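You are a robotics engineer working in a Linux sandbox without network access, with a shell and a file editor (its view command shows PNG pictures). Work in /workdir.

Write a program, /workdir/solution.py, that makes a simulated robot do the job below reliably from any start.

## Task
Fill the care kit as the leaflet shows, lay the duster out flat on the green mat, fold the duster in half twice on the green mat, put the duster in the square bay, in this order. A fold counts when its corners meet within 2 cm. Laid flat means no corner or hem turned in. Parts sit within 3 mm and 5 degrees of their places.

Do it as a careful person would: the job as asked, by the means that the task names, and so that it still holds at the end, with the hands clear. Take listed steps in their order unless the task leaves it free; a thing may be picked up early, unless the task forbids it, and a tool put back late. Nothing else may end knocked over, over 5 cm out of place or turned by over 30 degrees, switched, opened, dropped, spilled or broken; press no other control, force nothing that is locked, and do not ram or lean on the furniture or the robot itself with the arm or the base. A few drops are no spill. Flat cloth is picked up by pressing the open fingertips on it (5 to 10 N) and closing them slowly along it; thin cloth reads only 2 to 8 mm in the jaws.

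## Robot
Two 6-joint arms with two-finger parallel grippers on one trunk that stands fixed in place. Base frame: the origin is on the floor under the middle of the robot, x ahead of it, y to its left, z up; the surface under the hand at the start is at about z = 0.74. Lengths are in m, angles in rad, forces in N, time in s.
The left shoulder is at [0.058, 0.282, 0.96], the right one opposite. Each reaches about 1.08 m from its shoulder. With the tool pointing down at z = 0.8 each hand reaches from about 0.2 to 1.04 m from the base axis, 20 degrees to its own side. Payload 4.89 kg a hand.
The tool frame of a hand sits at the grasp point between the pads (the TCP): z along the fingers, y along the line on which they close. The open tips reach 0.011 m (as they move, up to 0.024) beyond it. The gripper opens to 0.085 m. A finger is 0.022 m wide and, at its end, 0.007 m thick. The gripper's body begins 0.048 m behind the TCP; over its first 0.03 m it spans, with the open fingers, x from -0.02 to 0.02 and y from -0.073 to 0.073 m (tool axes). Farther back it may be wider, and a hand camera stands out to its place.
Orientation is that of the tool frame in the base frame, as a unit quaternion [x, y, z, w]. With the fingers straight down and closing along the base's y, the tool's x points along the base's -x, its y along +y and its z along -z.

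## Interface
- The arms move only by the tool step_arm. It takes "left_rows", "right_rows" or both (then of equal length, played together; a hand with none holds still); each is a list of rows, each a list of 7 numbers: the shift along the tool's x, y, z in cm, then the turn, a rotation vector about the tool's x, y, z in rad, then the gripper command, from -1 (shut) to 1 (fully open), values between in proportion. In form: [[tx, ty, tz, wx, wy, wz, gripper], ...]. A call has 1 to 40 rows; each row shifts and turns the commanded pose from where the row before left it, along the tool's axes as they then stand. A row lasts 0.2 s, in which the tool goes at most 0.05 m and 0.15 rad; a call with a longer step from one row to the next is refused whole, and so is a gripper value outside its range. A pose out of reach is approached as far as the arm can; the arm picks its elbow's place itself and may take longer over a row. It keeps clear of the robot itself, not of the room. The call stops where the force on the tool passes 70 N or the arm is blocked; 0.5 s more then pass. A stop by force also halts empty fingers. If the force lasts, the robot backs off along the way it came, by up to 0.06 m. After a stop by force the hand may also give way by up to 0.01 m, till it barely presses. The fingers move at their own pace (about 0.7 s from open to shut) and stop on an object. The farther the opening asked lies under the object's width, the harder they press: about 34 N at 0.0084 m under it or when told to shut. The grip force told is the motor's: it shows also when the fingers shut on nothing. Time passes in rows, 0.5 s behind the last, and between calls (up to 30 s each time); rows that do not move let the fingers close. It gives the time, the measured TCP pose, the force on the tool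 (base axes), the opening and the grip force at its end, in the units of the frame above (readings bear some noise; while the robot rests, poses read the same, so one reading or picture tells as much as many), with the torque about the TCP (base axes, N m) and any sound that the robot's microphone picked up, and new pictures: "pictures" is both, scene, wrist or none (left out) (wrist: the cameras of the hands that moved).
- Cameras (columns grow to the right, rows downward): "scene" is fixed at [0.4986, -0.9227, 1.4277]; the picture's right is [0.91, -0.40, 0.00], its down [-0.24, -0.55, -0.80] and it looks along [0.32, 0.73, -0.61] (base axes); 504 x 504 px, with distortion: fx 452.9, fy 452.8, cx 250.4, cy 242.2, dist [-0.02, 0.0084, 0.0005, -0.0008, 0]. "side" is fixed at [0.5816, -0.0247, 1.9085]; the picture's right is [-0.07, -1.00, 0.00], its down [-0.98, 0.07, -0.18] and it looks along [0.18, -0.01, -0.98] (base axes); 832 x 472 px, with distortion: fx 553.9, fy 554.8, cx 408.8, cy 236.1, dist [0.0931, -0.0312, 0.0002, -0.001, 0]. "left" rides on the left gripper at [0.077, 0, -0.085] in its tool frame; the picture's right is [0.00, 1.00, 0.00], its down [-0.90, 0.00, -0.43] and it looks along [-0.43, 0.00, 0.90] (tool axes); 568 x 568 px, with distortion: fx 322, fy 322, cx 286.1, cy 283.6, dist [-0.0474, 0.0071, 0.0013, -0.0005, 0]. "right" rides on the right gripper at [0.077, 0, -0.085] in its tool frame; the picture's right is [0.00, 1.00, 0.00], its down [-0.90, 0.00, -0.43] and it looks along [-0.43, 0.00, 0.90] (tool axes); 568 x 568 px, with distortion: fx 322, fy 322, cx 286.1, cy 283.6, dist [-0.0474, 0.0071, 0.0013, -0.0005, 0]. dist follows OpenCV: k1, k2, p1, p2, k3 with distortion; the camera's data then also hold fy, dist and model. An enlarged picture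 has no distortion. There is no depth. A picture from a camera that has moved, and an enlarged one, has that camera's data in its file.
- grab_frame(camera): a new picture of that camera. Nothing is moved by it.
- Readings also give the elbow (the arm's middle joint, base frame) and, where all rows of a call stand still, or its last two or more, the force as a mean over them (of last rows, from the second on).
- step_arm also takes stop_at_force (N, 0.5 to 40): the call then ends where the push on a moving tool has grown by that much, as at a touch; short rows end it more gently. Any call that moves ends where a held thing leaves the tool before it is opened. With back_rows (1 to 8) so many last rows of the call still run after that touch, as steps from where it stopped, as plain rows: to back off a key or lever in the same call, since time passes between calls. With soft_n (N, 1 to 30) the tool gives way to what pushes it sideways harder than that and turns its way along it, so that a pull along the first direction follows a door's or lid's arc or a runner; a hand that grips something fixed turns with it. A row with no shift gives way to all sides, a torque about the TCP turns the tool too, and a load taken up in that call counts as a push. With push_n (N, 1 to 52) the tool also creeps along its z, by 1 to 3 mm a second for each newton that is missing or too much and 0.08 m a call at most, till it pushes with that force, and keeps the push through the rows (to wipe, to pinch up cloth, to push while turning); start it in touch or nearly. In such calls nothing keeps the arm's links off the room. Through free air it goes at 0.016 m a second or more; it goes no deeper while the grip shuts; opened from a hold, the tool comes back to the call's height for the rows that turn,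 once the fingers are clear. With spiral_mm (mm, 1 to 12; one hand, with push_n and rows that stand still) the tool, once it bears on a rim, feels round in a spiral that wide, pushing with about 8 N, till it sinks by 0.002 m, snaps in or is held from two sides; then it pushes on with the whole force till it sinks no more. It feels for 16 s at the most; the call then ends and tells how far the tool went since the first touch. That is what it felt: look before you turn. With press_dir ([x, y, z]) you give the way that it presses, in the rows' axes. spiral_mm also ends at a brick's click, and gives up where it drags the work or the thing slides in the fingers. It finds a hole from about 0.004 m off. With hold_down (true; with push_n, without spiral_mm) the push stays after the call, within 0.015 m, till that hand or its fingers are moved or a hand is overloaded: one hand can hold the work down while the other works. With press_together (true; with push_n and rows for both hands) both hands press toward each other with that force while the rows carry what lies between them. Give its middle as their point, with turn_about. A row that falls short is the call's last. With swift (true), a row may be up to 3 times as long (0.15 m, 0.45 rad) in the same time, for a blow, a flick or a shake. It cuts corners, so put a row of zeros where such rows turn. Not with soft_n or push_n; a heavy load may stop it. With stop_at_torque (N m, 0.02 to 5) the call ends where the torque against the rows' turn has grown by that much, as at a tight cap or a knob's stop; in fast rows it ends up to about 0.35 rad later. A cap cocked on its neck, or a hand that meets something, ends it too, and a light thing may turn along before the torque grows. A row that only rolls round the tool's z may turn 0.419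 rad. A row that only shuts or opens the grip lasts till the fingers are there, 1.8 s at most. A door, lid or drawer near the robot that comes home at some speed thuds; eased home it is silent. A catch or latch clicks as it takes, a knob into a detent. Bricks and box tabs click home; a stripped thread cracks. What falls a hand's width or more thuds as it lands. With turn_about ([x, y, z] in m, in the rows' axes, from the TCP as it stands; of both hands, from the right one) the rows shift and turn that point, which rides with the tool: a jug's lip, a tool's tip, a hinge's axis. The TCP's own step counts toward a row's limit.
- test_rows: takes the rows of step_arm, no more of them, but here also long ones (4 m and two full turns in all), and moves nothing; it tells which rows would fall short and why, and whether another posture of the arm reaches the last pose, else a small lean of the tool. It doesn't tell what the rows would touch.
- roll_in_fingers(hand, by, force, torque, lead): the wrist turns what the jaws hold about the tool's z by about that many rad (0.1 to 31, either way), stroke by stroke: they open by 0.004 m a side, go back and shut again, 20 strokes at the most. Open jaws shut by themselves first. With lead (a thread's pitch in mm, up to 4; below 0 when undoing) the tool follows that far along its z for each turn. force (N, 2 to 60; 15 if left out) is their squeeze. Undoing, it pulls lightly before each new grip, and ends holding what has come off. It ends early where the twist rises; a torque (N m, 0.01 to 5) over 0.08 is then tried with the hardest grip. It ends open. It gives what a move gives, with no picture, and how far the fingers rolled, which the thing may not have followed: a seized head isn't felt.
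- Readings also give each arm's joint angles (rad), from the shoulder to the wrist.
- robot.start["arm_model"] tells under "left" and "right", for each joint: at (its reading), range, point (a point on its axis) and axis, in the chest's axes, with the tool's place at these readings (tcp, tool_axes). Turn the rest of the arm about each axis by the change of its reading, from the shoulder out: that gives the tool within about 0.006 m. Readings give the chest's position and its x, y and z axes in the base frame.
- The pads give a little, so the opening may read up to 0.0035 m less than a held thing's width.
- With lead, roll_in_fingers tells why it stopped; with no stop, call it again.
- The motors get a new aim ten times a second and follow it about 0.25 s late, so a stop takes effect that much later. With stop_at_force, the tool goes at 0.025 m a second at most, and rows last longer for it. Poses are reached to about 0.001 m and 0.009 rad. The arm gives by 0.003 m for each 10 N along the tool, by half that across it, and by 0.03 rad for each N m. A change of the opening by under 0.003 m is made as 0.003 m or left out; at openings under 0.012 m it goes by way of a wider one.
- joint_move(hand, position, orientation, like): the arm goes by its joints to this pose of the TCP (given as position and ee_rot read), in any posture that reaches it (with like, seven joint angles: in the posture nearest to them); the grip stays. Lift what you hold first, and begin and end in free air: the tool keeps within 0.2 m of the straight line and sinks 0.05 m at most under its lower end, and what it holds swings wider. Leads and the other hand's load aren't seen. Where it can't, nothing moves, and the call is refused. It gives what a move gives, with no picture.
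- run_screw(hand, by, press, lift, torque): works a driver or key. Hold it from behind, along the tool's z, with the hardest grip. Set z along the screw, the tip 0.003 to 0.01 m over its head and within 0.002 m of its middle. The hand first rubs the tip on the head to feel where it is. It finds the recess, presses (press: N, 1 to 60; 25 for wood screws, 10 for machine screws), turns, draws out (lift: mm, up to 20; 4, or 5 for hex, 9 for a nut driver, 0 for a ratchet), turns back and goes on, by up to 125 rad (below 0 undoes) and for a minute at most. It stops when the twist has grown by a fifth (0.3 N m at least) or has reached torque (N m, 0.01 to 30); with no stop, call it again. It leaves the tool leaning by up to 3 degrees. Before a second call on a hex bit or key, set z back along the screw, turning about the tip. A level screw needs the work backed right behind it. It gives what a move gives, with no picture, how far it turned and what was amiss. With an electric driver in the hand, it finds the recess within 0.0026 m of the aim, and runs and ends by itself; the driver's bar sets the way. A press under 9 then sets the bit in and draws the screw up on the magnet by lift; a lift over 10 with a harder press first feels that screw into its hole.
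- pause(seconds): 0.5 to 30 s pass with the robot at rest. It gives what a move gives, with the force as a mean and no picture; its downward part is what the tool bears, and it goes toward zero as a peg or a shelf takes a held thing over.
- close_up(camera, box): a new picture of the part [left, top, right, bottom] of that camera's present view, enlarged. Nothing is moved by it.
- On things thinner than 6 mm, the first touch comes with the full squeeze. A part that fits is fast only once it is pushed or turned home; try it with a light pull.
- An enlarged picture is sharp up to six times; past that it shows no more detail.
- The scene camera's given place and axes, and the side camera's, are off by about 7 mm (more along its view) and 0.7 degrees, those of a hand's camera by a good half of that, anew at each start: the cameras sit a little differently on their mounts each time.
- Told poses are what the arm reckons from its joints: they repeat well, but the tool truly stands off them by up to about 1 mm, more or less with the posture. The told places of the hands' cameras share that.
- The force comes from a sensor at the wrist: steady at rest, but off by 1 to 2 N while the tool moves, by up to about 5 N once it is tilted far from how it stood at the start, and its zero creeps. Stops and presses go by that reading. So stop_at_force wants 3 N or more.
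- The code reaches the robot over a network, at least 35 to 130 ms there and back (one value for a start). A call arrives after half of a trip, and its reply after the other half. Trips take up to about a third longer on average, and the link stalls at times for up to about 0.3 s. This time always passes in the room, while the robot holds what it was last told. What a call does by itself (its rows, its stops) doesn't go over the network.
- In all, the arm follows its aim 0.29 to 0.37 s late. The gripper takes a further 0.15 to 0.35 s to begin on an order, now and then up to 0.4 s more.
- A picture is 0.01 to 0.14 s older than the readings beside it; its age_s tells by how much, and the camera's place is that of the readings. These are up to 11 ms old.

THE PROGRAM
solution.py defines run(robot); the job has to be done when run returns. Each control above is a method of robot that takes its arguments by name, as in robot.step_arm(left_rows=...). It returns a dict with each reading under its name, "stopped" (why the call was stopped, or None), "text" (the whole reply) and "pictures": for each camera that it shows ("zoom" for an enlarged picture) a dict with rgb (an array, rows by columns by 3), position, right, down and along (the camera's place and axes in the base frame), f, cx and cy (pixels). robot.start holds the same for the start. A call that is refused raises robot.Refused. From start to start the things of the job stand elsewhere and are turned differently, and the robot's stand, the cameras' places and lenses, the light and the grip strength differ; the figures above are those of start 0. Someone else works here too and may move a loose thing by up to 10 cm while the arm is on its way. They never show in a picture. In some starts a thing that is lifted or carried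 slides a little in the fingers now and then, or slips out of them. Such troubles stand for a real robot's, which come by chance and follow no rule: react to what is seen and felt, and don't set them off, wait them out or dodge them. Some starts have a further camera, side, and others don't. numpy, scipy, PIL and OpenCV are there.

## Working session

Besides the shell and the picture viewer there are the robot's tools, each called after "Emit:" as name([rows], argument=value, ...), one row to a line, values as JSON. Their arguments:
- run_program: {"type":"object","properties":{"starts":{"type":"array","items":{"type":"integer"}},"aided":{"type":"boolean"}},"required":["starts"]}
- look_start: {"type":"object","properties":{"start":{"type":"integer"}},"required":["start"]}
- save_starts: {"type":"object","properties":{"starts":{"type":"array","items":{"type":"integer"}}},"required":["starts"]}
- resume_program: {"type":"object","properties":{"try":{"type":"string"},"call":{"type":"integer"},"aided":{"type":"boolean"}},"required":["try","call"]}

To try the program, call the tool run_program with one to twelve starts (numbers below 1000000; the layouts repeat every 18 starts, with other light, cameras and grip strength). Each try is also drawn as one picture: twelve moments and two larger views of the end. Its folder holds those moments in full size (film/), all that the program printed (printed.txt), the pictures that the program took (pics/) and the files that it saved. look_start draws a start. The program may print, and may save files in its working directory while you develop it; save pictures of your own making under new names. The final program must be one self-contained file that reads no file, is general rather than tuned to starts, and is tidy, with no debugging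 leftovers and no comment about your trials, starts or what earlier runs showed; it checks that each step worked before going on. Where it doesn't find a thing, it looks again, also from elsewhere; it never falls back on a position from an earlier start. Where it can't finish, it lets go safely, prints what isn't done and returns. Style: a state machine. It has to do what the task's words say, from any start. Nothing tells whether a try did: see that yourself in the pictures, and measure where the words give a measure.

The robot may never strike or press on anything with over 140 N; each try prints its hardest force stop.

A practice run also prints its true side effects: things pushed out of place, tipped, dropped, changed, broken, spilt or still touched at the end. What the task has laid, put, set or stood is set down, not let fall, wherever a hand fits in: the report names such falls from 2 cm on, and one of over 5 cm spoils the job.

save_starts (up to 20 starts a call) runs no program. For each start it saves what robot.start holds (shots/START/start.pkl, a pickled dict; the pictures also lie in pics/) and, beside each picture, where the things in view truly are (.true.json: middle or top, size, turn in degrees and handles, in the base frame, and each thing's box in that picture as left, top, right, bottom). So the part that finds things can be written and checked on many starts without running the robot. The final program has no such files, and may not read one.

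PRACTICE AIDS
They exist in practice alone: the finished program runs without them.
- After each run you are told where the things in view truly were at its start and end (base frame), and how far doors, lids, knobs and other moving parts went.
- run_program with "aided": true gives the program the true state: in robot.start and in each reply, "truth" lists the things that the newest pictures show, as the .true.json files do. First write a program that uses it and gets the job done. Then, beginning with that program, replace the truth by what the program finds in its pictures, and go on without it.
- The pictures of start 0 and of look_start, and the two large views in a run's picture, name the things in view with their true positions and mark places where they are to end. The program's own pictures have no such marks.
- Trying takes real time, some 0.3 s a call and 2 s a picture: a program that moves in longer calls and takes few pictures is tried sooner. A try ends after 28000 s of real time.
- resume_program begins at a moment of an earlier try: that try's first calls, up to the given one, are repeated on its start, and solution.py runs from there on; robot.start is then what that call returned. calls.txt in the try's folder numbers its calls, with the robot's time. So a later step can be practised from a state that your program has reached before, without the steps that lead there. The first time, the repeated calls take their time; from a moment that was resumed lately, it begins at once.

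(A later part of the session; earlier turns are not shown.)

```bash
cd /workdir; cat src/e_shape.py src/r_spread.py
```

```text
# ---------------------------------------------------------------- the duster's outline

# A pointed place of the outline: its angle, and the direction in which the cloth lies from it.
# A flat one is where two straight edges would meet squarely; cut is how far the cloth stays short of that.
Tip = namedtuple("Tip", "xy angle inward flat cut", defaults=(False, 0.0))
STEP = 0.002


def is_yellow(view):
    red, blue = view.tone @ RED, view.tone @ BLUE
    return (red + 0.3 * blue < -0.07) & (blue < 0.04) & (red > -0.26) & (red < 0.17)


class Shape:
    """The duster as seen from above. Of several views, the steepest has the say at each place."""

    def __init__(self, views, plan):
        points = lifted(plan.xy, 0.003)
        votes, seen = np.zeros((2, *plan.xy.shape[:2]))
        for view in views:
            weight = view.sees(points) / (0.05 + norm(plan.xy - view.place[:2])) ** 4
            votes += weight * (view.at(view.pixels(points), is_yellow(view).astype(np.float32)) - 0.49)
            seen += weight
        mask = largest(morph(morph(votes > 0, cv2.MORPH_CLOSE, 1), cv2.MORPH_OPEN, 1))
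        mask = ndimage.binary_fill_holes(mask)
        self.views = views
        self.area = mask.sum() * plan.cell ** 2 / DUSTER_SIDE ** 2
        self.found = self.area > 0.03
        if self.found:
            self.unseen = plan.xy[morph(mask, cv2.MORPH_DILATE, 3) & (seen == 0)]
            self.middle = plan.xy[mask].mean(0)
            self.outline = self.even_outline(plan.outline(mask))
            self.length = max(self.span_from(xy) for xy in self.outline[::2])
            self.pose, self.half = self.fit_box()
            self.flaw = self.gap_to(placed(box_outline(*self.half, 25, trim=0.025)[0], self.pose)).max()
            self.open = self.area > 0.84 and self.flaw < 0.022
            self.tips = self.find_corners()
            self.tips += [tip for tip in (self.box_corners() if self.open else self.find_tips())
                          if all(norm(tip.xy - corner.xy) > 0.03 for corner in self.tips)]

    @staticmethod
    def even_outline(border):
        """The border, smoothed and with evenly spaced points."""
        border = ndimage.gaussian_filter1d(border, 1.0, axis=0, mode="wrap")
        closed = np.vstack([border, border[:1]])
        run = np.append(0, np.cumsum(norm(np.diff(closed, axis=0))))
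        return np.column_stack([np.interp(np.arange(0, run[-1], STEP), run, axis) for axis in closed.T])

    def angles(self, arm):
        """At each point of the outline: the inner angle between the points so far on and back, and its middle."""
        on, back = (np.roll(self.outline, way * int(arm / STEP), 0) - self.outline for way in (-1, 1))
        start = np.arctan2(on[:, 1], on[:, 0])
        angle = (np.arctan2(back[:, 1], back[:, 0]) - start) % (2 * np.pi)
        return angle, start + angle / 2

    def find_tips(self):
        sharp = self.angles(0.014)[0]
        angle, middle = self.angles(0.028)
        both = sharp + angle
        peaks = (both == ndimage.minimum_filter1d(both, 21, mode="wrap")) & (both < np.radians(295))
        return [Tip(self.outline[i], angle[i], heading(middle[i])) for i in np.flatnonzero(peaks)]

    def edge_lines(self, way):
        """For each point of the outline, the line through a stretch further on or back: middle, direction, scatter."""
        steps = np.arange(9, 41)
        stretch = self.outline[(np.arange(len(self.outline))[:, None] + way * steps) % len(self.outline)]
        middle = stretch.mean(1)
        direction = unit(np.einsum("k,nkj->nj", steps - steps.mean(), stretch))
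        return middle, direction, np.einsum("nkj,nj->nk", stretch - middle[:, None], across(direction)).std(1)

    def find_corners(self):
        (a, on, rough_on), (b, back, rough_back) = self.edge_lines(1), self.edge_lines(-1)
        angle = np.arctan2(np.sum(across(on) * back, -1), np.sum(on * back, -1))
        meet = a + on * (np.sum((b - a) * across(back), -1) / np.minimum(np.sum(on * across(back), -1), -0.1))[:, None]
        rough = np.maximum(rough_on, rough_back)
        flaw = np.abs(angle - np.pi / 2) / 0.3 + rough / 0.002 + norm(meet - self.outline) / 0.01
        good = (np.abs(angle - np.pi / 2) < 0.27) & (rough < 0.0022) & (norm(meet - self.outline) < 0.022)
        peaks = good & (flaw == ndimage.minimum_filter1d(np.where(good, flaw, np.inf), 41, mode="wrap"))
        return [Tip(meet[i], angle[i], unit(on[i] + back[i]), True, self.gap_to(meet[i])) for i in np.flatnonzero(peaks)]

    def span_from(self, xy):
        return norm(self.outline - xy).max()

    def gap_to(self, points):
        return norm(np.asarray(points)[..., None, :] - self.outline).min(-1)

    def fit_box(self):
        """The rectangle that the outline follows: its pose and its half sides."""
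        centre, size, degrees = cv2.minAreaRect(self.outline.astype(np.float32))
        yaw = wrap(np.radians(degrees), np.pi / 2)
        size = size if abs(wrap(np.radians(degrees) - yaw, np.pi)) < 0.1 else size[::-1]

        def misses(s):
            return np.max(np.abs(placed(self.outline - s[:2], (0, 0, -s[2]))) - s[3:], axis=1)

        box = least_squares(misses, [*centre, yaw, *np.divide(size, 2)], loss="cauchy", f_scale=0.003, x_scale=0.001).x
        return box[:3], box[3:]

    def box_corners(self):
        places = placed(self.half * np.array([(1, 1), (-1, 1), (-1, -1), (1, -1)]), self.pose)
        return [Tip(xy, np.pi / 2, unit(self.pose[:2] - xy), True, self.gap_to(xy)) for xy in places]

    def nearest(self, xy):
        return self.outline[np.argmin(norm(self.outline - xy))]

    def lies_within(self, pose, half):
        return (np.abs(placed(self.outline - pose[:2], (0, 0, -pose[2]))) < half).all()


# ---------------------------------------------------------------- spreading the duster

HANG = 0.315
DRAWING_OUT = ((0.27, HANG - 0.02), (0.26, HANG - 0.05), (0.035, 0.055), (0.0, 0.025), (0.0, 0.012))
CLEAN_CUT = 0.0085

# What was last done to the duster, and where the fingers left it.
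Lay = namedtuple("Lay", "kind held")


class Spreading:
    """The states that lay the duster out flat on the mat."""

    def __init__(self, duster):
        self.duster, self.station = duster, duster.station
        self.then = None
        self.chance = np.random.default_rng(0)
        self.forget()

    def forget(self):
        self.last = Lay(None, [])
        self.pair = None
        self.rounds = self.misses = self.idle = 0
        self.best_area = 0.0
        self.smoothed, self.cures, self.stretches = False, 0, 0
        self.flat = False

    @property
    def home(self):
        """Where the middle of the flat duster is to be: on the mat, and in reach of both hands."""
        return self.station.on_mat(-0.025, np.clip(-0.25 * self.station.mat[1], -0.02, 0.02))

    # ---- states

    def survey(self):
        """Looks at the duster and decides what it needs."""
        self.rounds += 1
        if self.rounds > V.get('rounds', 45):
            raise Trouble("the duster cannot be laid flat")
        shape = self.duster.find()
        if not self.smoothed and self.trailing_hem(shape):
            return self.smooth
        if shape.open:
            aslant, shape = shape, self.duster.look_at_corners()
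            turned = self.turned_corners(shape)
            if self.is_flat(shape, aslant) and (self.cures or not turned) and self.stretches < 2:
                return self.stretch
            cures = (self.brush_corners, self.untuck, self.brush_corners)[:3 if self.is_square(shape, 0.02) else 1]
            if turned and self.cures < len(cures):
                self.cures += 1
                return cures[self.cures - 1]
        self.idle = 0 if shape.open or shape.area > self.best_area + 0.04 else self.idle + (self.misses != 1)
        self.best_area = max(self.best_area, shape.area)
        cost, self.pair = self.best_pair(shape)
        if self.last.kind == "corner" and cost > 2.5:
            cost, self.pair = min((cost, self.pair), self.diagonal(shape), key=lambda option: option[0])
        return self.lay_by_hem if cost < (7.0 if self.last.kind else 2.5) and self.idle < 3 else self.lay_by_corner

    def smooth(self):
        """Slides the duster back by the hem that trailed, which draws out what the fingers left of a ridge."""
        left, right = self.trailing_hem(self.duster.shape)
        middle, along = (left.xy + right.xy) / 2, unit(left.xy - right.xy)
        way = np.sign(middle[0] - self.duster.shape.middle[0])
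        start = middle + 0.013 * way * across(along)
        end = np.array([way * max(way * self.home[0] + 0.135, way * start[0] + 0.035), self.home[1]])
        self.duster.slide_by_both({h: [start + SIDE[h] * 0.115 * along, end + (0, SIDE[h] * 0.115)] for h in HANDS})
        self.smoothed = True
        return self.survey

    def brush_corners(self):
        for corner in self.turned_corners(self.duster.shape):
            self.duster.brush(corner)
        return self.survey

    def untuck(self):
        """Slides a corner out over the edge of the bench and back: the edge peels open what is folded under."""
        duster, station = self.duster, self.station
        shape = duster.shape
        ahead, left = max(self.turned_corners(shape), key=lambda corner: corner.cut).xy - shape.middle
        if ahead > 0:
            self.turn_round(np.sign(left))
            shape = duster.find()
        if shape.open:
            pose = np.append(station.on_mat(station.edge + 0.078, self.home[1] - station.mat[1]), station.mat[2])
            duster.slide_by_both({h: [placed((-0.062, SIDE[h] * 0.11), at) for at in (shape.pose, pose)] for h in HANDS})
            duster.slide_by_both({h: [placed((x, SIDE[h] * 0.11), pose) for x in (0.125, 0.235)] for h in HANDS})
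        self.last = Lay("slide", [])
        return self.survey

    def turn_round(self, way):
        """Turns the flat duster by a quarter turn, to the left or to the right."""
        pose, shares = self.duster.shape.pose, np.linspace(0.0, 1.0, 7)
        turn = way * np.pi / 2 - pose[2]
        poses = [np.append(pose[:2] + share * (self.home - pose[:2]) + (0.0, 0.04 * np.sin(np.pi * share)), pose[2] + share * turn)
                 for share in shares]
        self.duster.slide_by_both({h: [placed(SIDE[h] * np.array([way * 0.11, 0.11]), at) for at in poses] for h in HANDS}, turn)

    def stretch(self):
        """Pulls the last wrinkles out of both side hems, so that the halves will be equal."""
        duster = self.duster
        ahead, corners = heading(duster.shape.pose[2]), duster.shape.box_corners()
        for pair in (corners[:2], corners[2:]):
            duster.slide_by_both({hand: [corner.xy + 0.026 * corner.inward - way * np.sign(corner.inward @ ahead) * ahead
                                         for way in (0.0, 0.012)] for hand, corner in zip(HANDS, pair)})
        self.flat = duster.find().open and self.is_square(duster.look_at_corners(), 0.014, 0.14)
        self.stretches += 1
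        return self.then if self.flat else self.survey

    def lay_by_corner(self):
        """Hangs the duster from one tip and draws it out sideways: its far end is then a true corner."""
        duster = self.duster
        hand, tip = min(((h, t) for h in HANDS for t in duster.shape.tips), key=lambda pick: self.tip_cost(*pick))
        pinch = self.hem_pinch(tip, heading(-SIDE[hand])) if tip.flat else self.nip(tip)
        side, x = SIDE[hand], self.home[0] - 0.01
        start = max(self.home[1] - 0.11, -0.13) if hand == "left" else self.home[1] + 0.25
        done = duster.pinch({hand: pinch}, over=0.04) and duster.carry({hand: [(pinch.xy, 0.1)]})
        if done:
            self.station.rest(HANDS[hand == "left"])
            duster.yaw[hand] = -side * 0.5
            done = duster.carry({hand: [((x, start + side * 0.25), 0.3), ((x, start + side * 0.17), 0.44)]})
        if done:
            duster.shake(hand)
            duster.expected = np.array([x, start + side * 0.19])
            done = duster.carry({hand: [((x, start), 0.40), ((x, start + side * 0.03), 0.33), ((x, start + side * 0.38), 0.02)]})
            self.best_area = 0.0
        return self.finish("corner", [hand], done)

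    def lay_by_hem(self):
        """Hangs the duster from two tips and draws it out over the mat, with the same face up."""
        duster, shape, (left, right) = self.duster, self.duster.shape, self.pair
        along = unit(left.xy - right.xy)
        clean = self.is_hem(shape, left, right)
        pinches = {hand: self.pinch_at(tip, -SIDE[hand] * along) for hand, tip in zip(HANDS, self.pair)}
        half = norm(pinches["left"].xy - pinches["right"].xy) / 2 - (0.001 if clean else 0.008)
        ahead = np.sign(across(along) @ (shape.middle - left.xy))

        def both(*points):
            y = self.home[1] if clean else max(self.home[1] + 0.01, self.station.mat[1] - 0.125 + half)
            return {h: [((self.home[0] + ahead * x, y + SIDE[h] * half), height) for x, height in points] for h in HANDS}

        done = duster.pinch(pinches) and duster.carry({h: [(p.xy, 0.08)] for h, p in pinches.items()})
        if done:
            for hand, pinch in pinches.items():
                yaw = duster.yaw[hand] - wrap(bearing(along) - np.pi / 2)
                yaw -= wrap(yaw, np.pi / 2) * bool(pinch.stay)
                duster.yaw[hand] = np.clip(yaw, -2.7, 2.7)
            duster.expected = self.home
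            done = duster.carry(both((0.0, 0.25), (-0.08, HANG)))
        if done:
            half = half if clean else duster.pull_taut()
            end = 0.145 if clean or ahead > 0 else 0.12
            done = duster.carry(both(*((end - back, height) for back, height in DRAWING_OUT)))
        return self.finish("hem", HANDS, done)

    def finish(self, kind, hands, done):
        if done:
            self.last = Lay(kind, [self.duster.tips(hand)[:2] for hand in hands])
            self.smoothed, self.cures, self.stretches = False, 0, 0
        self.misses = 0 if done else self.misses + 1
        self.duster.let_go(hands)
        return self.survey

    # ---- judging

    def trailing_hem(self, shape):
        """The left and right corner of the hem that trailed in the last lay, if the duster lies nearly open."""
        if len(self.last.held) == 2 and shape.area > 0.78:
            for left, right, _ in self.pairs(shape):
                if (left.xy[1] - right.xy[1] > 0.26 and self.is_hem(shape, left, right)
                        and not self.was_held(left) and not self.was_held(right)):
                    return left, right
        return None

    def turned_corners(self, shape):
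        return [tip for tip in shape.tips if tip.cut > CLEAN_CUT] if shape.open else []

    def was_held(self, tip):
        return any(norm(xy - tip.xy) < 0.08 for xy in self.last.held)

    def is_square(self, shape, flaw, half=0.143):
        return shape.open and shape.half.min() > half and shape.flaw < flaw and shape.lies_within(self.station.mat, MAT_SIDE / 2)

    def is_flat(self, shape, aslant):
        """A corner that looks short from above but whole from aslant is not turned in: it curls up a little."""
        return self.is_square(shape, 0.016) and all(tip.cut < 0.014 and aslant.gap_to(tip.xy) < 0.006 for tip in self.turned_corners(shape))

    @staticmethod
    def is_hem(shape, left, right):
        """Whether two tips are flat corners with a whole, straight hem between them."""
        return (left.flat and right.flat and abs(norm(left.xy - right.xy) - 0.295) < 0.015
                and shape.gap_to(np.linspace(left.xy, right.xy, 11)[1:-1]).max() < 0.015)

    # ---- planning

    def awkwardness(self, hand, tip):
        """What speaks against this hand taking this tip: the reach, and the tray beside the mat."""
        xy = tip.xy + 0.025 * tip.inward
        return max(stretch_of(hand, xy) - 0.92, 0) / 0.01 + max(self.station.mat[1] - 0.17 - xy[1], 0) / 0.005

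    def luck(self):
        """A little chance, so that what has failed is not repeated for ever."""
        return self.chance.random() * min(self.misses + self.idle, 3)

    def tip_cost(self, hand, tip):
        """Far ends of the duster are likely to be corners; the one that trailed last is a clean one."""
        far = norm(tip.xy - self.last.held[0]) if self.last.kind == "corner" else self.duster.shape.span_from(tip.xy)
        return (0.05 * max(tip.angle - 1.6, 0) - far + 0.03 * self.awkwardness(hand, tip)
                + 0.08 * (hand == "right") + 0.02 * self.luck())

    def pairs(self, shape):
        """The pairs of tips, left one first, that the hands can take together, and how awkward that is."""
        for left in shape.tips:
            for right in shape.tips:
                hem = left.xy - right.xy
                if norm(hem) > 0.21 and hem[1] > -0.2 * norm(hem):
                    room = room_between([tip.xy + 0.03 * tip.inward for tip in (left, right)])
                    if room > 0.12:
                        yield left, right, (self.awkwardness("left", left) + self.awkwardness("right", right)
                                            + 0.8 * abs(unit(hem)[0]) + 0.5 * self.luck())

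    def best_pair(self, shape):
        """The two tips that are most like the ends of one hem, and how unlike they are."""
        options = [(np.inf, None)]
        for left, right, cost in self.pairs(shape):
            hem = left.xy - right.xy
            sides = (shape.outline - left.xy) @ across(unit(hem))
            cost += max((norm(hem) - 0.302) / 0.008, (0.29 - norm(hem)) / 0.025, 0) + min(sides.max(), -sides.min()) / 0.04
            for tip, way in ((left, -unit(hem)), (right, unit(hem))):
                if tip.flat:
                    cost += min(abs(np.arccos(tip.inward @ way) - np.pi / 4) / 0.4, 1.0) + 20 * max(tip.cut - CLEAN_CUT, 0)
                elif shape.span_from(tip.xy) > 0.32 and shape.span_from(tip.xy) > shape.length - 0.012:
                    cost += 0.6
                else:
                    cost += 1.0 + min(abs(tip.angle - np.pi / 2) / 0.5, 1.5)
            if self.was_held(left) and self.was_held(right):
                cost += 3.0
            options.append((cost, (left, right)))
        return min(options, key=lambda option: option[0])

    def diagonal(self, shape):
        """The two ends of the drawn-out duster. Laid from these it is a triangle, whose point is a third corner."""
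        options = [(2.5 + cost + (shape.length - norm(left.xy - right.xy)) / 0.02 + max(0.32 - shape.length, 0) / 0.01,
                    (left, right)) for left, right, cost in self.pairs(shape)]
        return min(options + [(np.inf, None)], key=lambda option: option[0])

    def pinch_at(self, tip, toward):
        """How one end of a hem is taken. A way that has missed, or has taken two layers, is not tried twice."""
        shape = self.duster.shape
        way = 0 if shape.open else (self.misses + self.idle) % 3
        if abs(tip.angle - np.pi / 2) > 0.4:
            return self.nip(tip)
        if way == 2:
            return Pinch(shape.nearest(tip.xy) + 0.01 * tip.inward, tip.inward, 0.032)
        return self.hem_pinch(tip, -toward if way else toward)

    def nip(self, tip):
        """A small pinch that takes a tip and little else."""
        more = 0.005 * (self.misses % 3)
        return Pinch(tip.xy + (0.014 + more) * tip.inward, tip.inward, 0.04 + more)

    def hem_pinch(self, tip, toward):
        """A pinch across that edge of a square tip which runs most nearly toward.

        On the open duster it spares the very corner, which would keep a bend.
        """
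        shape, gap = self.duster.shape, 0.036 + 0.005 * (self.misses % 3)
        side = np.sign(across(tip.inward) @ toward) or 1.0
        edge = heading(bearing(tip.inward) + side * tip.angle / 2)
        foot = shape.nearest(tip.xy + (0.034 if shape.open else 0.014) * edge)
        inward = -side * across(edge)
        return Pinch(foot + (gap / 2 + 0.006) * inward, inward, gap, 0.95)
```

```bash
cd /workdir; cat src/p_kit.py
```

```text
# ---------------------------------------------------------------- filling the kit

Sighting = namedtuple("Sighting", "pose floor lying")
PLAY = 0.022
SKIM = 0.015


class Kit:
    """The states that put the four parts into their pockets, in the order of the leaflet."""

    def __init__(self, station, then):
        self.station, self.arms, self.then = station, station.arms, then
        self.waiting = list(PARTS)
        self.seen = {}
        self.heap = np.zeros((0, 2))
        self.tray = None
        self.foot = 0.0
        self.tries = Counter()

    @property
    def part(self):
        return self.waiting[0]

    @property
    def body(self):
        """The measures of the part in work, as it now stands or lies."""
        return self.part.toppled() if self.seen[self.part].lying else self.part

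    # ---- states

    def find_part(self):
        """Finds the next part and decides what it needs."""
        if not self.waiting:
            return self.check_kit
        self.tries[self.part] += 1
        if self.tries[self.part] > 16:
            raise Trouble("the %s cannot be brought into its pocket" % self.part.name)
        if self.tray is None:
            self.measure_tray()
        for hand, view in self.search():
            for xy in self.candidates(self.part, view):
                sighting = self.inspect(self.part, xy, view)
                if sighting is not None:
                    self.seen[self.part] = sighting
                    if not self.is_staged(sighting):
                        return self.stage_part
                    return self.stand_part_up if sighting.lying else self.insert_part
        raise Trouble("the %s is not to be seen" % self.part.name)

    def stage_part(self):
        """Brings the part to a free spot on the mat, where the right hand can take it squarely."""
        pose, floor, _ = self.seen[self.part]
        hand = self.hand_for(pose)
        yaw, width = self.freest_grasp(pose, floor)
        if self.grasp(hand, pose, floor, yaw, width, look=not floor):
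            self.bring_to_stage(hand, min(floor, TRAY_FLOOR))
        return self.find_part

    def insert_part(self):
        """Centres the part between the right hand's fingers, carries it over and seats it."""
        part, pose = self.part, self.seen[self.part].pose
        self.measure_tray(part)
        pocket = placed(part.pocket, self.tray)
        final = self.tray[2] + np.pi / 2 * part.round
        yaw = final if part.round else wrap(pose[2], np.pi)
        if not self.grasp("right", pose, 0.0, yaw - np.copysign(np.pi / 2, yaw), part.length):
            return self.find_part
        self.let_go("right", part.length, part.height - part.tips + 0.008)
        if not self.grasp("right", self.arms.place("right"), 0.0, yaw, part.width, look=False):
            return self.find_part
        rest = self.arms.place("right")[2]
        if not self.carry("right", 0.0, pocket, tool(final)):
            return self.find_part
        if self.seat(pocket, tool(final), rest + TRAY_FLOOR):
            self.let_go("right", part.width - 0.014, part.height - part.tips + 0.012)
            return self.check_part
        self.bring_to_stage("right", TRAY_FLOOR)
        return self.find_part

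    def check_part(self):
        """Presses lightly on the part: it is home if its top is at the right height, over its pocket."""
        top = BENCH_Z + TRAY_FLOOR + self.part.height + tip_reach(SHUT)
        self.arms.move("right", Aim(gap=SHUT))
        self.arms.move("right", Aim([*self.arms.place("right")[:2], top - 0.004], speed=CREEP / 2), stop_at_force=5)
        low_enough = self.arms.place("right")[2] < top + 0.0025
        if self.is_seated(self.part, self.view_pockets()) and low_enough:
            self.seen.pop(self.waiting.pop(0))
        else:
            self.seen[self.part] = Sighting(np.append(placed(self.part.pocket, self.tray), 0.0), TRAY_FLOOR, False)
        return self.find_part

    def check_kit(self):
        view = self.view_pockets()
        self.heap = np.zeros((0, 2))
        self.waiting = [part for part in PARTS if not self.is_seated(part, view)]
        return self.find_part if self.waiting else self.then

    def stand_part_up(self):
        """Takes the lying part with the right hand aslant, and tips it upright on a free spot of the mat."""
        part, arms, pose = self.part, self.arms, self.seen[self.part].pose
        hold, spot = placed((0.032 - part.height / 2, 0.0), pose), self.free_spot()
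        first = arm_bearing("right", hold) + np.clip(roll_of("right", hold, pose[2] + np.pi), -MOST_ROLL, MOST_ROLL)
        last = 2.8

        def aim(xy, height, yaw, lean=0.45, speed=CARRY):
            turn = leaning(lean * heading(yaw)) * tool(yaw)
            return Aim(lifted(xy, height) - turn.apply((tip_reach(part.width) - 0.004) * UP), turn, speed=speed)

        above = aim(hold, 0.06, first)
        self.station.rest("left")
        if (arms.move("right", *arms.approach("right", above.place, above.turn, part.width + PLAY)) and arms.reached("right", above)
                and arms.move("right", aim(hold, part.width / 2, first, speed=CREEP), stop_at_force=4)):
            arms.move("right", Aim(gap=part.width - 0.01))
            way = zip(np.linspace(hold, spot, 6), np.linspace(first, last, 6), np.linspace(0.025, 0.04, 6))
            if abs(arms.width("right") - part.width) < 0.004 and arms.move(
                    "right", *(aim(xy, height, yaw) for xy, yaw, height in way),
                    *(aim(spot, 0.055, last, lean) for lean in np.linspace(0.45, 0.45 - np.pi / 2, 5))):
                arms.move("right", aim(spot, 0.02, last, 0.45 - np.pi / 2, CREEP / 2), stop_at_force=3)
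                arms.move("right", Aim(gap=part.width + PLAY), Aim(),
                          Aim(arms.place("right") - 0.05 * arms.turn("right").apply(UP), speed=CARRY))
        self.lost("right", part.width)
        return self.find_part

    # ---- looking

    def search(self):
        """Pictures in which the part may be: first where it was last, then all over the bench."""
        last = self.seen.get(self.part)
        if last is not None and self.tries[self.part] > 1:
            hand = self.hand_for(last.pose)
            yield hand, self.station.look(hand, last.pose[:2] - (0.03, 0.0), 0.22)
        for hand, ahead, left, height, yaw in (
                ("left", -0.09, 0.33, 0.30, 0.0), ("right", -0.06, -0.15, 0.30, 0.0),
                ("left", -0.02, 0.45, 0.26, 1.2), ("left", -0.02, 0.2, 0.26, -1.2),
                ("right", -0.04, -0.45, 0.28, 0.0), ("right", 0.03, -0.1, 0.28, 1.2)):
            view = self.station.look(hand, self.station.on_mat(ahead, left), height, yaw)
            self.note_obstacles(view)
            yield hand, view

    def bench_plan(self):
        return Plan(self.station.on_mat(0.02, 0.0), 0.25, 0.75, 0.004)

    def candidates(self, part, view):
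        """Places where the view may show the part, best first."""
        fits = [max((fit_part(part, [view], xy, lying=lying) for lying in part.postures),
                    key=lambda fit: fit[2]) for xy in spot_part(part, view, self.bench_plan())]
        return [pose for pose, area, share in sorted(fits, key=lambda fit: -fit[2]) if share > 0.43 and area > 100]

    def note_obstacles(self, view):
        for part in self.waiting[1:]:
            for pose in self.candidates(part, view)[:1]:
                self.seen[part] = Sighting(pose, 0.0, False)
        plan = Plan(self.station.on_mat(0.05, 0.25), 0.27, 0.5, 0.01)
        points = lifted(plan.xy, 0.02)
        yellow = view.at(view.pixels(points), is_yellow(view).astype(np.float32)) * view.sees(points) > 0.5
        self.heap = np.vstack([self.heap[~view.sees(lifted(self.heap, 0.02))],
                               plan.xy[morph(yellow, cv2.MORPH_OPEN, 1)]])

    def inspect(self, part, pose, wide_view):
        """Looks at a place from close by. Gives how the part stands or lies there, or None."""
        hand = self.hand_for(pose)
        views = [self.station.look(hand, pose[:2] + (0.03, 0.0), CLEAR), wide_view]
        floors = (0.0,)
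        if self.over_tray(pose[:2], 0.02):
            views.append(self.station.look(hand, pose[:2] + (0.0, 0.03), CLEAR, np.pi / 2))
            floors = (0.0, TRAY_FLOOR, INSERT_HEIGHT, TRAY_HEIGHT + 0.004)[int(self.over_tray(pose[:2], 0.0)):]
        fits = [(*fit_part(part, views, pose[:2], floor, lying), floor, lying) for floor in floors for lying in part.postures]
        pose, _, share, floor, lying = max(fits, key=lambda fit: fit[2])
        if lying and part.grooved and not grooves_ahead(part, views[0], pose, floor):
            pose[2] += np.pi
        return Sighting(pose, floor, lying) if share > 0.48 else None

    def measure_tray(self, part=None):
        """Finds the tray; exactly so round the part's pocket."""
        station = self.station
        for attempt in range(4):
            if self.tray is None or attempt:
                view = station.look("right", station.on_mat(-0.02 - 0.04 * (attempt // 2), -0.31), 0.25)
                rough = spot_tray(view, station.mat)
                self.tray = None if rough is None else fit_tray(view, rough, self.waiting)
            if self.tray is not None and part is not None:
                view = station.look("right", placed(part.pocket, self.tray), CLEAR, np.pi / 2 * (attempt % 2))
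                self.tray = fit_tray(view, self.tray, self.waiting)
            if self.tray is not None:
                return
        raise Trouble("the tray is not to be seen")

    def view_pockets(self):
        for _ in range(2):
            view = self.station.look("right", placed((0.105, -0.015), self.tray), CLEAR + 0.01, self.tray[2])
            pose = fit_tray(view, self.tray, self.waiting[1:])
            if pose is not None:
                self.tray = pose
                break
            self.tray = None
            self.measure_tray()
        return view

    def is_seated(self, part, view):
        pocket = placed(part.pocket, self.tray)
        pose, _, share = fit_part(part, [view], pocket, TRAY_FLOOR)
        return share > 0.5 and norm(pose[:2] - pocket) < 0.006

    # ---- planning

    def hand_for(self, pose):
        left = pose[1] - self.station.mat[1]
        return "right" if left < -0.1 or left < 0.1 and stretch_of("right", pose) < 0.87 else "left"

    def over_tray(self, xy, margin):
        local = placed(np.asarray(xy) - self.tray[:2], (0, 0, -self.tray[2]))
        return (np.abs(local) < TRAY_HALF + margin).all(-1)

    def obstacles(self):
        """All but the part in work, as upright cylinders: rows of x, y, radius, height."""
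        rows = [(*xy, 0.008, 0.04) for xy in self.heap]
        rim = placed(box_outline(*TRAY_HALF, 16)[0], self.tray)
        step = placed(np.linspace((INSERT_EDGE, -0.1), (INSERT_EDGE, 0.1), 16), self.tray)
        rows += [(*xy, 0.002, TRAY_HEIGHT) for xy in rim] + [(*xy, 0.0, INSERT_HEIGHT) for xy in step]
        for part in PARTS:
            if part not in self.waiting:
                pose, floor = np.append(placed(part.pocket, self.tray), self.tray[2]), TRAY_FLOOR
            elif part is not self.part and part in self.seen:
                pose, floor, _ = self.seen[part]
            else:
                continue
            for along in np.linspace(-0.5, 0.5, 4) * (part.length - part.width):
                rows.append((*placed((along, 0.0), pose), part.width / 2, floor + part.height))
        return np.array(rows)

    def room_at(self, xy):
        things = self.obstacles()
        return np.min(norm(things[:, :2] - xy[:2]) - things[:, 2])

    def free_spot(self):
        mat = self.station.mat
        spots = [placed((ahead, left - 0.3 * mat[1]), mat) for ahead in (-0.09, -0.04) for left in (-0.03, 0.02, -0.08)]
        return max(spots, key=lambda xy: min(self.room_at(xy), 0.11))

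    def is_staged(self, sighting):
        pose, floor, lying = sighting
        return (floor == 0 and self.hand_for(pose) == "right" and self.room_at(pose) > 0.08
                and (not lying or norm(pose[:2] - self.free_spot()) < 0.07))

    def hand_room(self, xy, yaw, gap, tips, things):
        """For each obstacle, how far it stays from a hand with its tips so high at the places xy."""
        rise = things[:, 3] - tips
        span = np.interp(rise, (0.0, 0.03, 0.045, 0.06), (gap / 2 + 0.009, gap / 2 + 0.012, gap / 2 + 0.03, 0.072))
        half = np.column_stack([np.interp(rise, (0.03, 0.06), (0.012, 0.02)), span])
        local = placed(things[:, :2] - np.asarray(xy)[..., None, :2], (0, 0, -yaw))
        return np.where(rise > -0.003, norm(np.maximum(np.abs(local) - half, 0)) - things[:, 2], 1.0)

    def freest_grasp(self, pose, floor):
        """The hand's yaw that leaves most room to the neighbours, and the width held at that yaw.

        Where it can, it holds across the way to go: should the part slip out, no finger then runs into it.
        """
        part, things, going = self.body, self.obstacles(), bearing(self.free_spot() - pose[:2])
        if part.round:
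            choices = [(yaw, part.width, 0.004 * abs(wrap(yaw - going, np.pi))) for yaw in np.radians(np.arange(-105, 106, 15))]
        else:
            choices = [(wrap(pose[2], np.pi), part.width, 0.0), (wrap(pose[2] + np.pi / 2, np.pi), part.length, 0.02)]
        return max(choices, key=lambda c: min(
            0.025, self.hand_room(pose, c[0], min(c[1] + PLAY, OPEN), floor + part.tips, things).min()) - c[2])[:2]

    def way(self, start, goal, yaws):
        """A short, low way for the held part: its places, and how high its foot must be at each."""
        part, things = self.body, self.obstacles()
        best = None
        for bend in np.vstack([[(start + goal) / 2], Plan((start + goal) / 2, 0.2, 0.2, 0.04).xy.reshape(-1, 2)]):
            if not -0.17 < bend[0] - self.station.mat[0] < 0.12:
                continue
            way = np.vstack([np.linspace(start, bend, 13)[:-1], np.linspace(bend, goal, 13)])
            room = norm(things[:, :2] - way[:, None]) - things[:, 2] - part.length / 2
            for yaw in yaws:
                room = np.minimum(room, self.hand_room(way, yaw, part.width, part.tips + SKIM, things))
            tight = room < np.minimum(0.015, np.minimum(room[0], room[-1]) - 0.003).clip(0.003)
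            heights = ndimage.maximum_filter1d(np.max(tight * things[:, 3], 1), 3) + SKIM
            cost = np.sum(norm(np.diff(way, axis=0)) * (1 + 60 * heights[1:]))
            if best is None or cost < best[0]:
                best = cost, way, heights
        return best[1:]

    # ---- handling

    def grasp(self, hand, pose, floor, yaw, width, look=True):
        """Takes hold of the part from above. Tells whether the fingers hold it."""
        part, arms, gap = self.body, self.arms, min(width + PLAY, OPEN)
        place = lifted(pose, floor + part.tips + tip_reach(width))
        above = place + (part.height - part.tips + 0.008) * UP
        self.station.make_room(hand, place)
        far = norm(arms.place(hand) - above) > 0.02
        if not arms.move(hand, *arms.approach(hand, above, tool(yaw), gap) * far, Aim(above, tool(yaw), gap)):
            return False
        if look:
            now, _, share = fit_part(self.part, [self.station.snap(hand)], pose[:2], floor, self.seen[self.part].lying)
            if share < 0.43 or norm(now[:2] - pose[:2]) > 0.005:
                return False
        free = arms.move(hand, Aim(place, speed=CREEP), stop_at_force=4)
        if free or floor and arms.place(hand)[2] < above[2] - 0.013:
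            arms.move(hand, Aim(arms.place(hand) + 0.001 * (not free) * UP, gap=width - 0.01))
            if abs(arms.width(hand) - width) < 0.004:
                return True
        self.let_go(hand, width)
        return False

    def let_go(self, hand, width, rise=None):
        here = self.arms.place(hand)
        rise = BENCH_Z + CLEAR - here[2] if rise is None else rise
        self.arms.move(hand, Aim(gap=min(width + PLAY, OPEN)), Aim(), Aim(here + max(rise, 0) * UP, speed=CARRY))

    def carry(self, hand, floor, goal, turn=None):
        """Carries the held part, whose foot is floor high now, until it hangs low over goal."""
        arms = self.arms
        start, width = arms.place(hand), arms.width(hand)
        self.station.make_room(hand, goal)
        turns = [arms.turn(hand)] + [turn] * (turn is not None)
        way, heights = self.way(start[:2], goal, [yaw_of(t) for t in turns])
        heights[0] = max(heights[0], floor + SKIM * (floor <= TRAY_FLOOR))
        heights = np.maximum(heights, self.over_tray(way, self.body.length / 2) * (TRAY_HEIGHT + SKIM + 0.002))
        places = np.column_stack([way, start[2] - floor + heights])
        keep = [0] + [i for i in range(1, len(way) - 1) if norm(places[i - 1] + places[i + 1] - 2 * places[i]) > 1e-6]
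        aims = [Aim(place, turn if i else None, speed=CARRY) for i, place in enumerate(places[keep + [-1]])]
        if arms.move(hand, *aims) and abs(arms.width(hand) - width) < 0.003:
            self.foot = heights[-1]
            return True
        self.lost(hand, width)
        return False

    def lost(self, hand, width):
        """The part has left the fingers: they open and rise, and it will be sought below them."""
        here = self.arms.place(hand)[:2]
        self.seen[self.part] = Sighting(np.append(here, 0.0), 0.0, False)
        self.let_go(hand, width)
        if self.over_tray(here, 0.03):
            self.tray = None

    def bring_to_stage(self, hand, floor):
        """Sets the held part down on a free spot of the mat that both hands reach."""
        arms = self.arms
        width = arms.width(hand)
        if self.carry(hand, floor, self.free_spot()):
            arms.move(hand, Aim(arms.place(hand) - (self.foot + 0.03) * UP, speed=CREEP), stop_at_force=3)
            self.lost(hand, width)

    def seat(self, pocket, turn, level):
        """Lowers the held part into its pocket; level is the TCP's height with the part home."""
        arms, width = self.arms, self.arms.width("right")

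        def sunk():
            return arms.place("right")[2] < level + 0.007 and abs(arms.width("right") - width) < 0.003

        mouth = np.append(pocket, level + INSERT_HEIGHT - TRAY_FLOOR + 0.004)
        arms.move("right", Aim(mouth, turn, speed=CREEP), stop_at_force=3)
        arms.settle("right", np.append(pocket, arms.place("right")[2]), turn, 0.0004)
        arms.move("right", Aim(arms.place("right") - 0.02 * UP, speed=CREEP / 2), stop_at_force=4)
        if not sunk():
            arms.move("right", Aim(rows=8), push_n=8)
        if not sunk():
            arms.move("right", Aim(rows=3), push_n=8, spiral_mm=4)
        return sunk()
```

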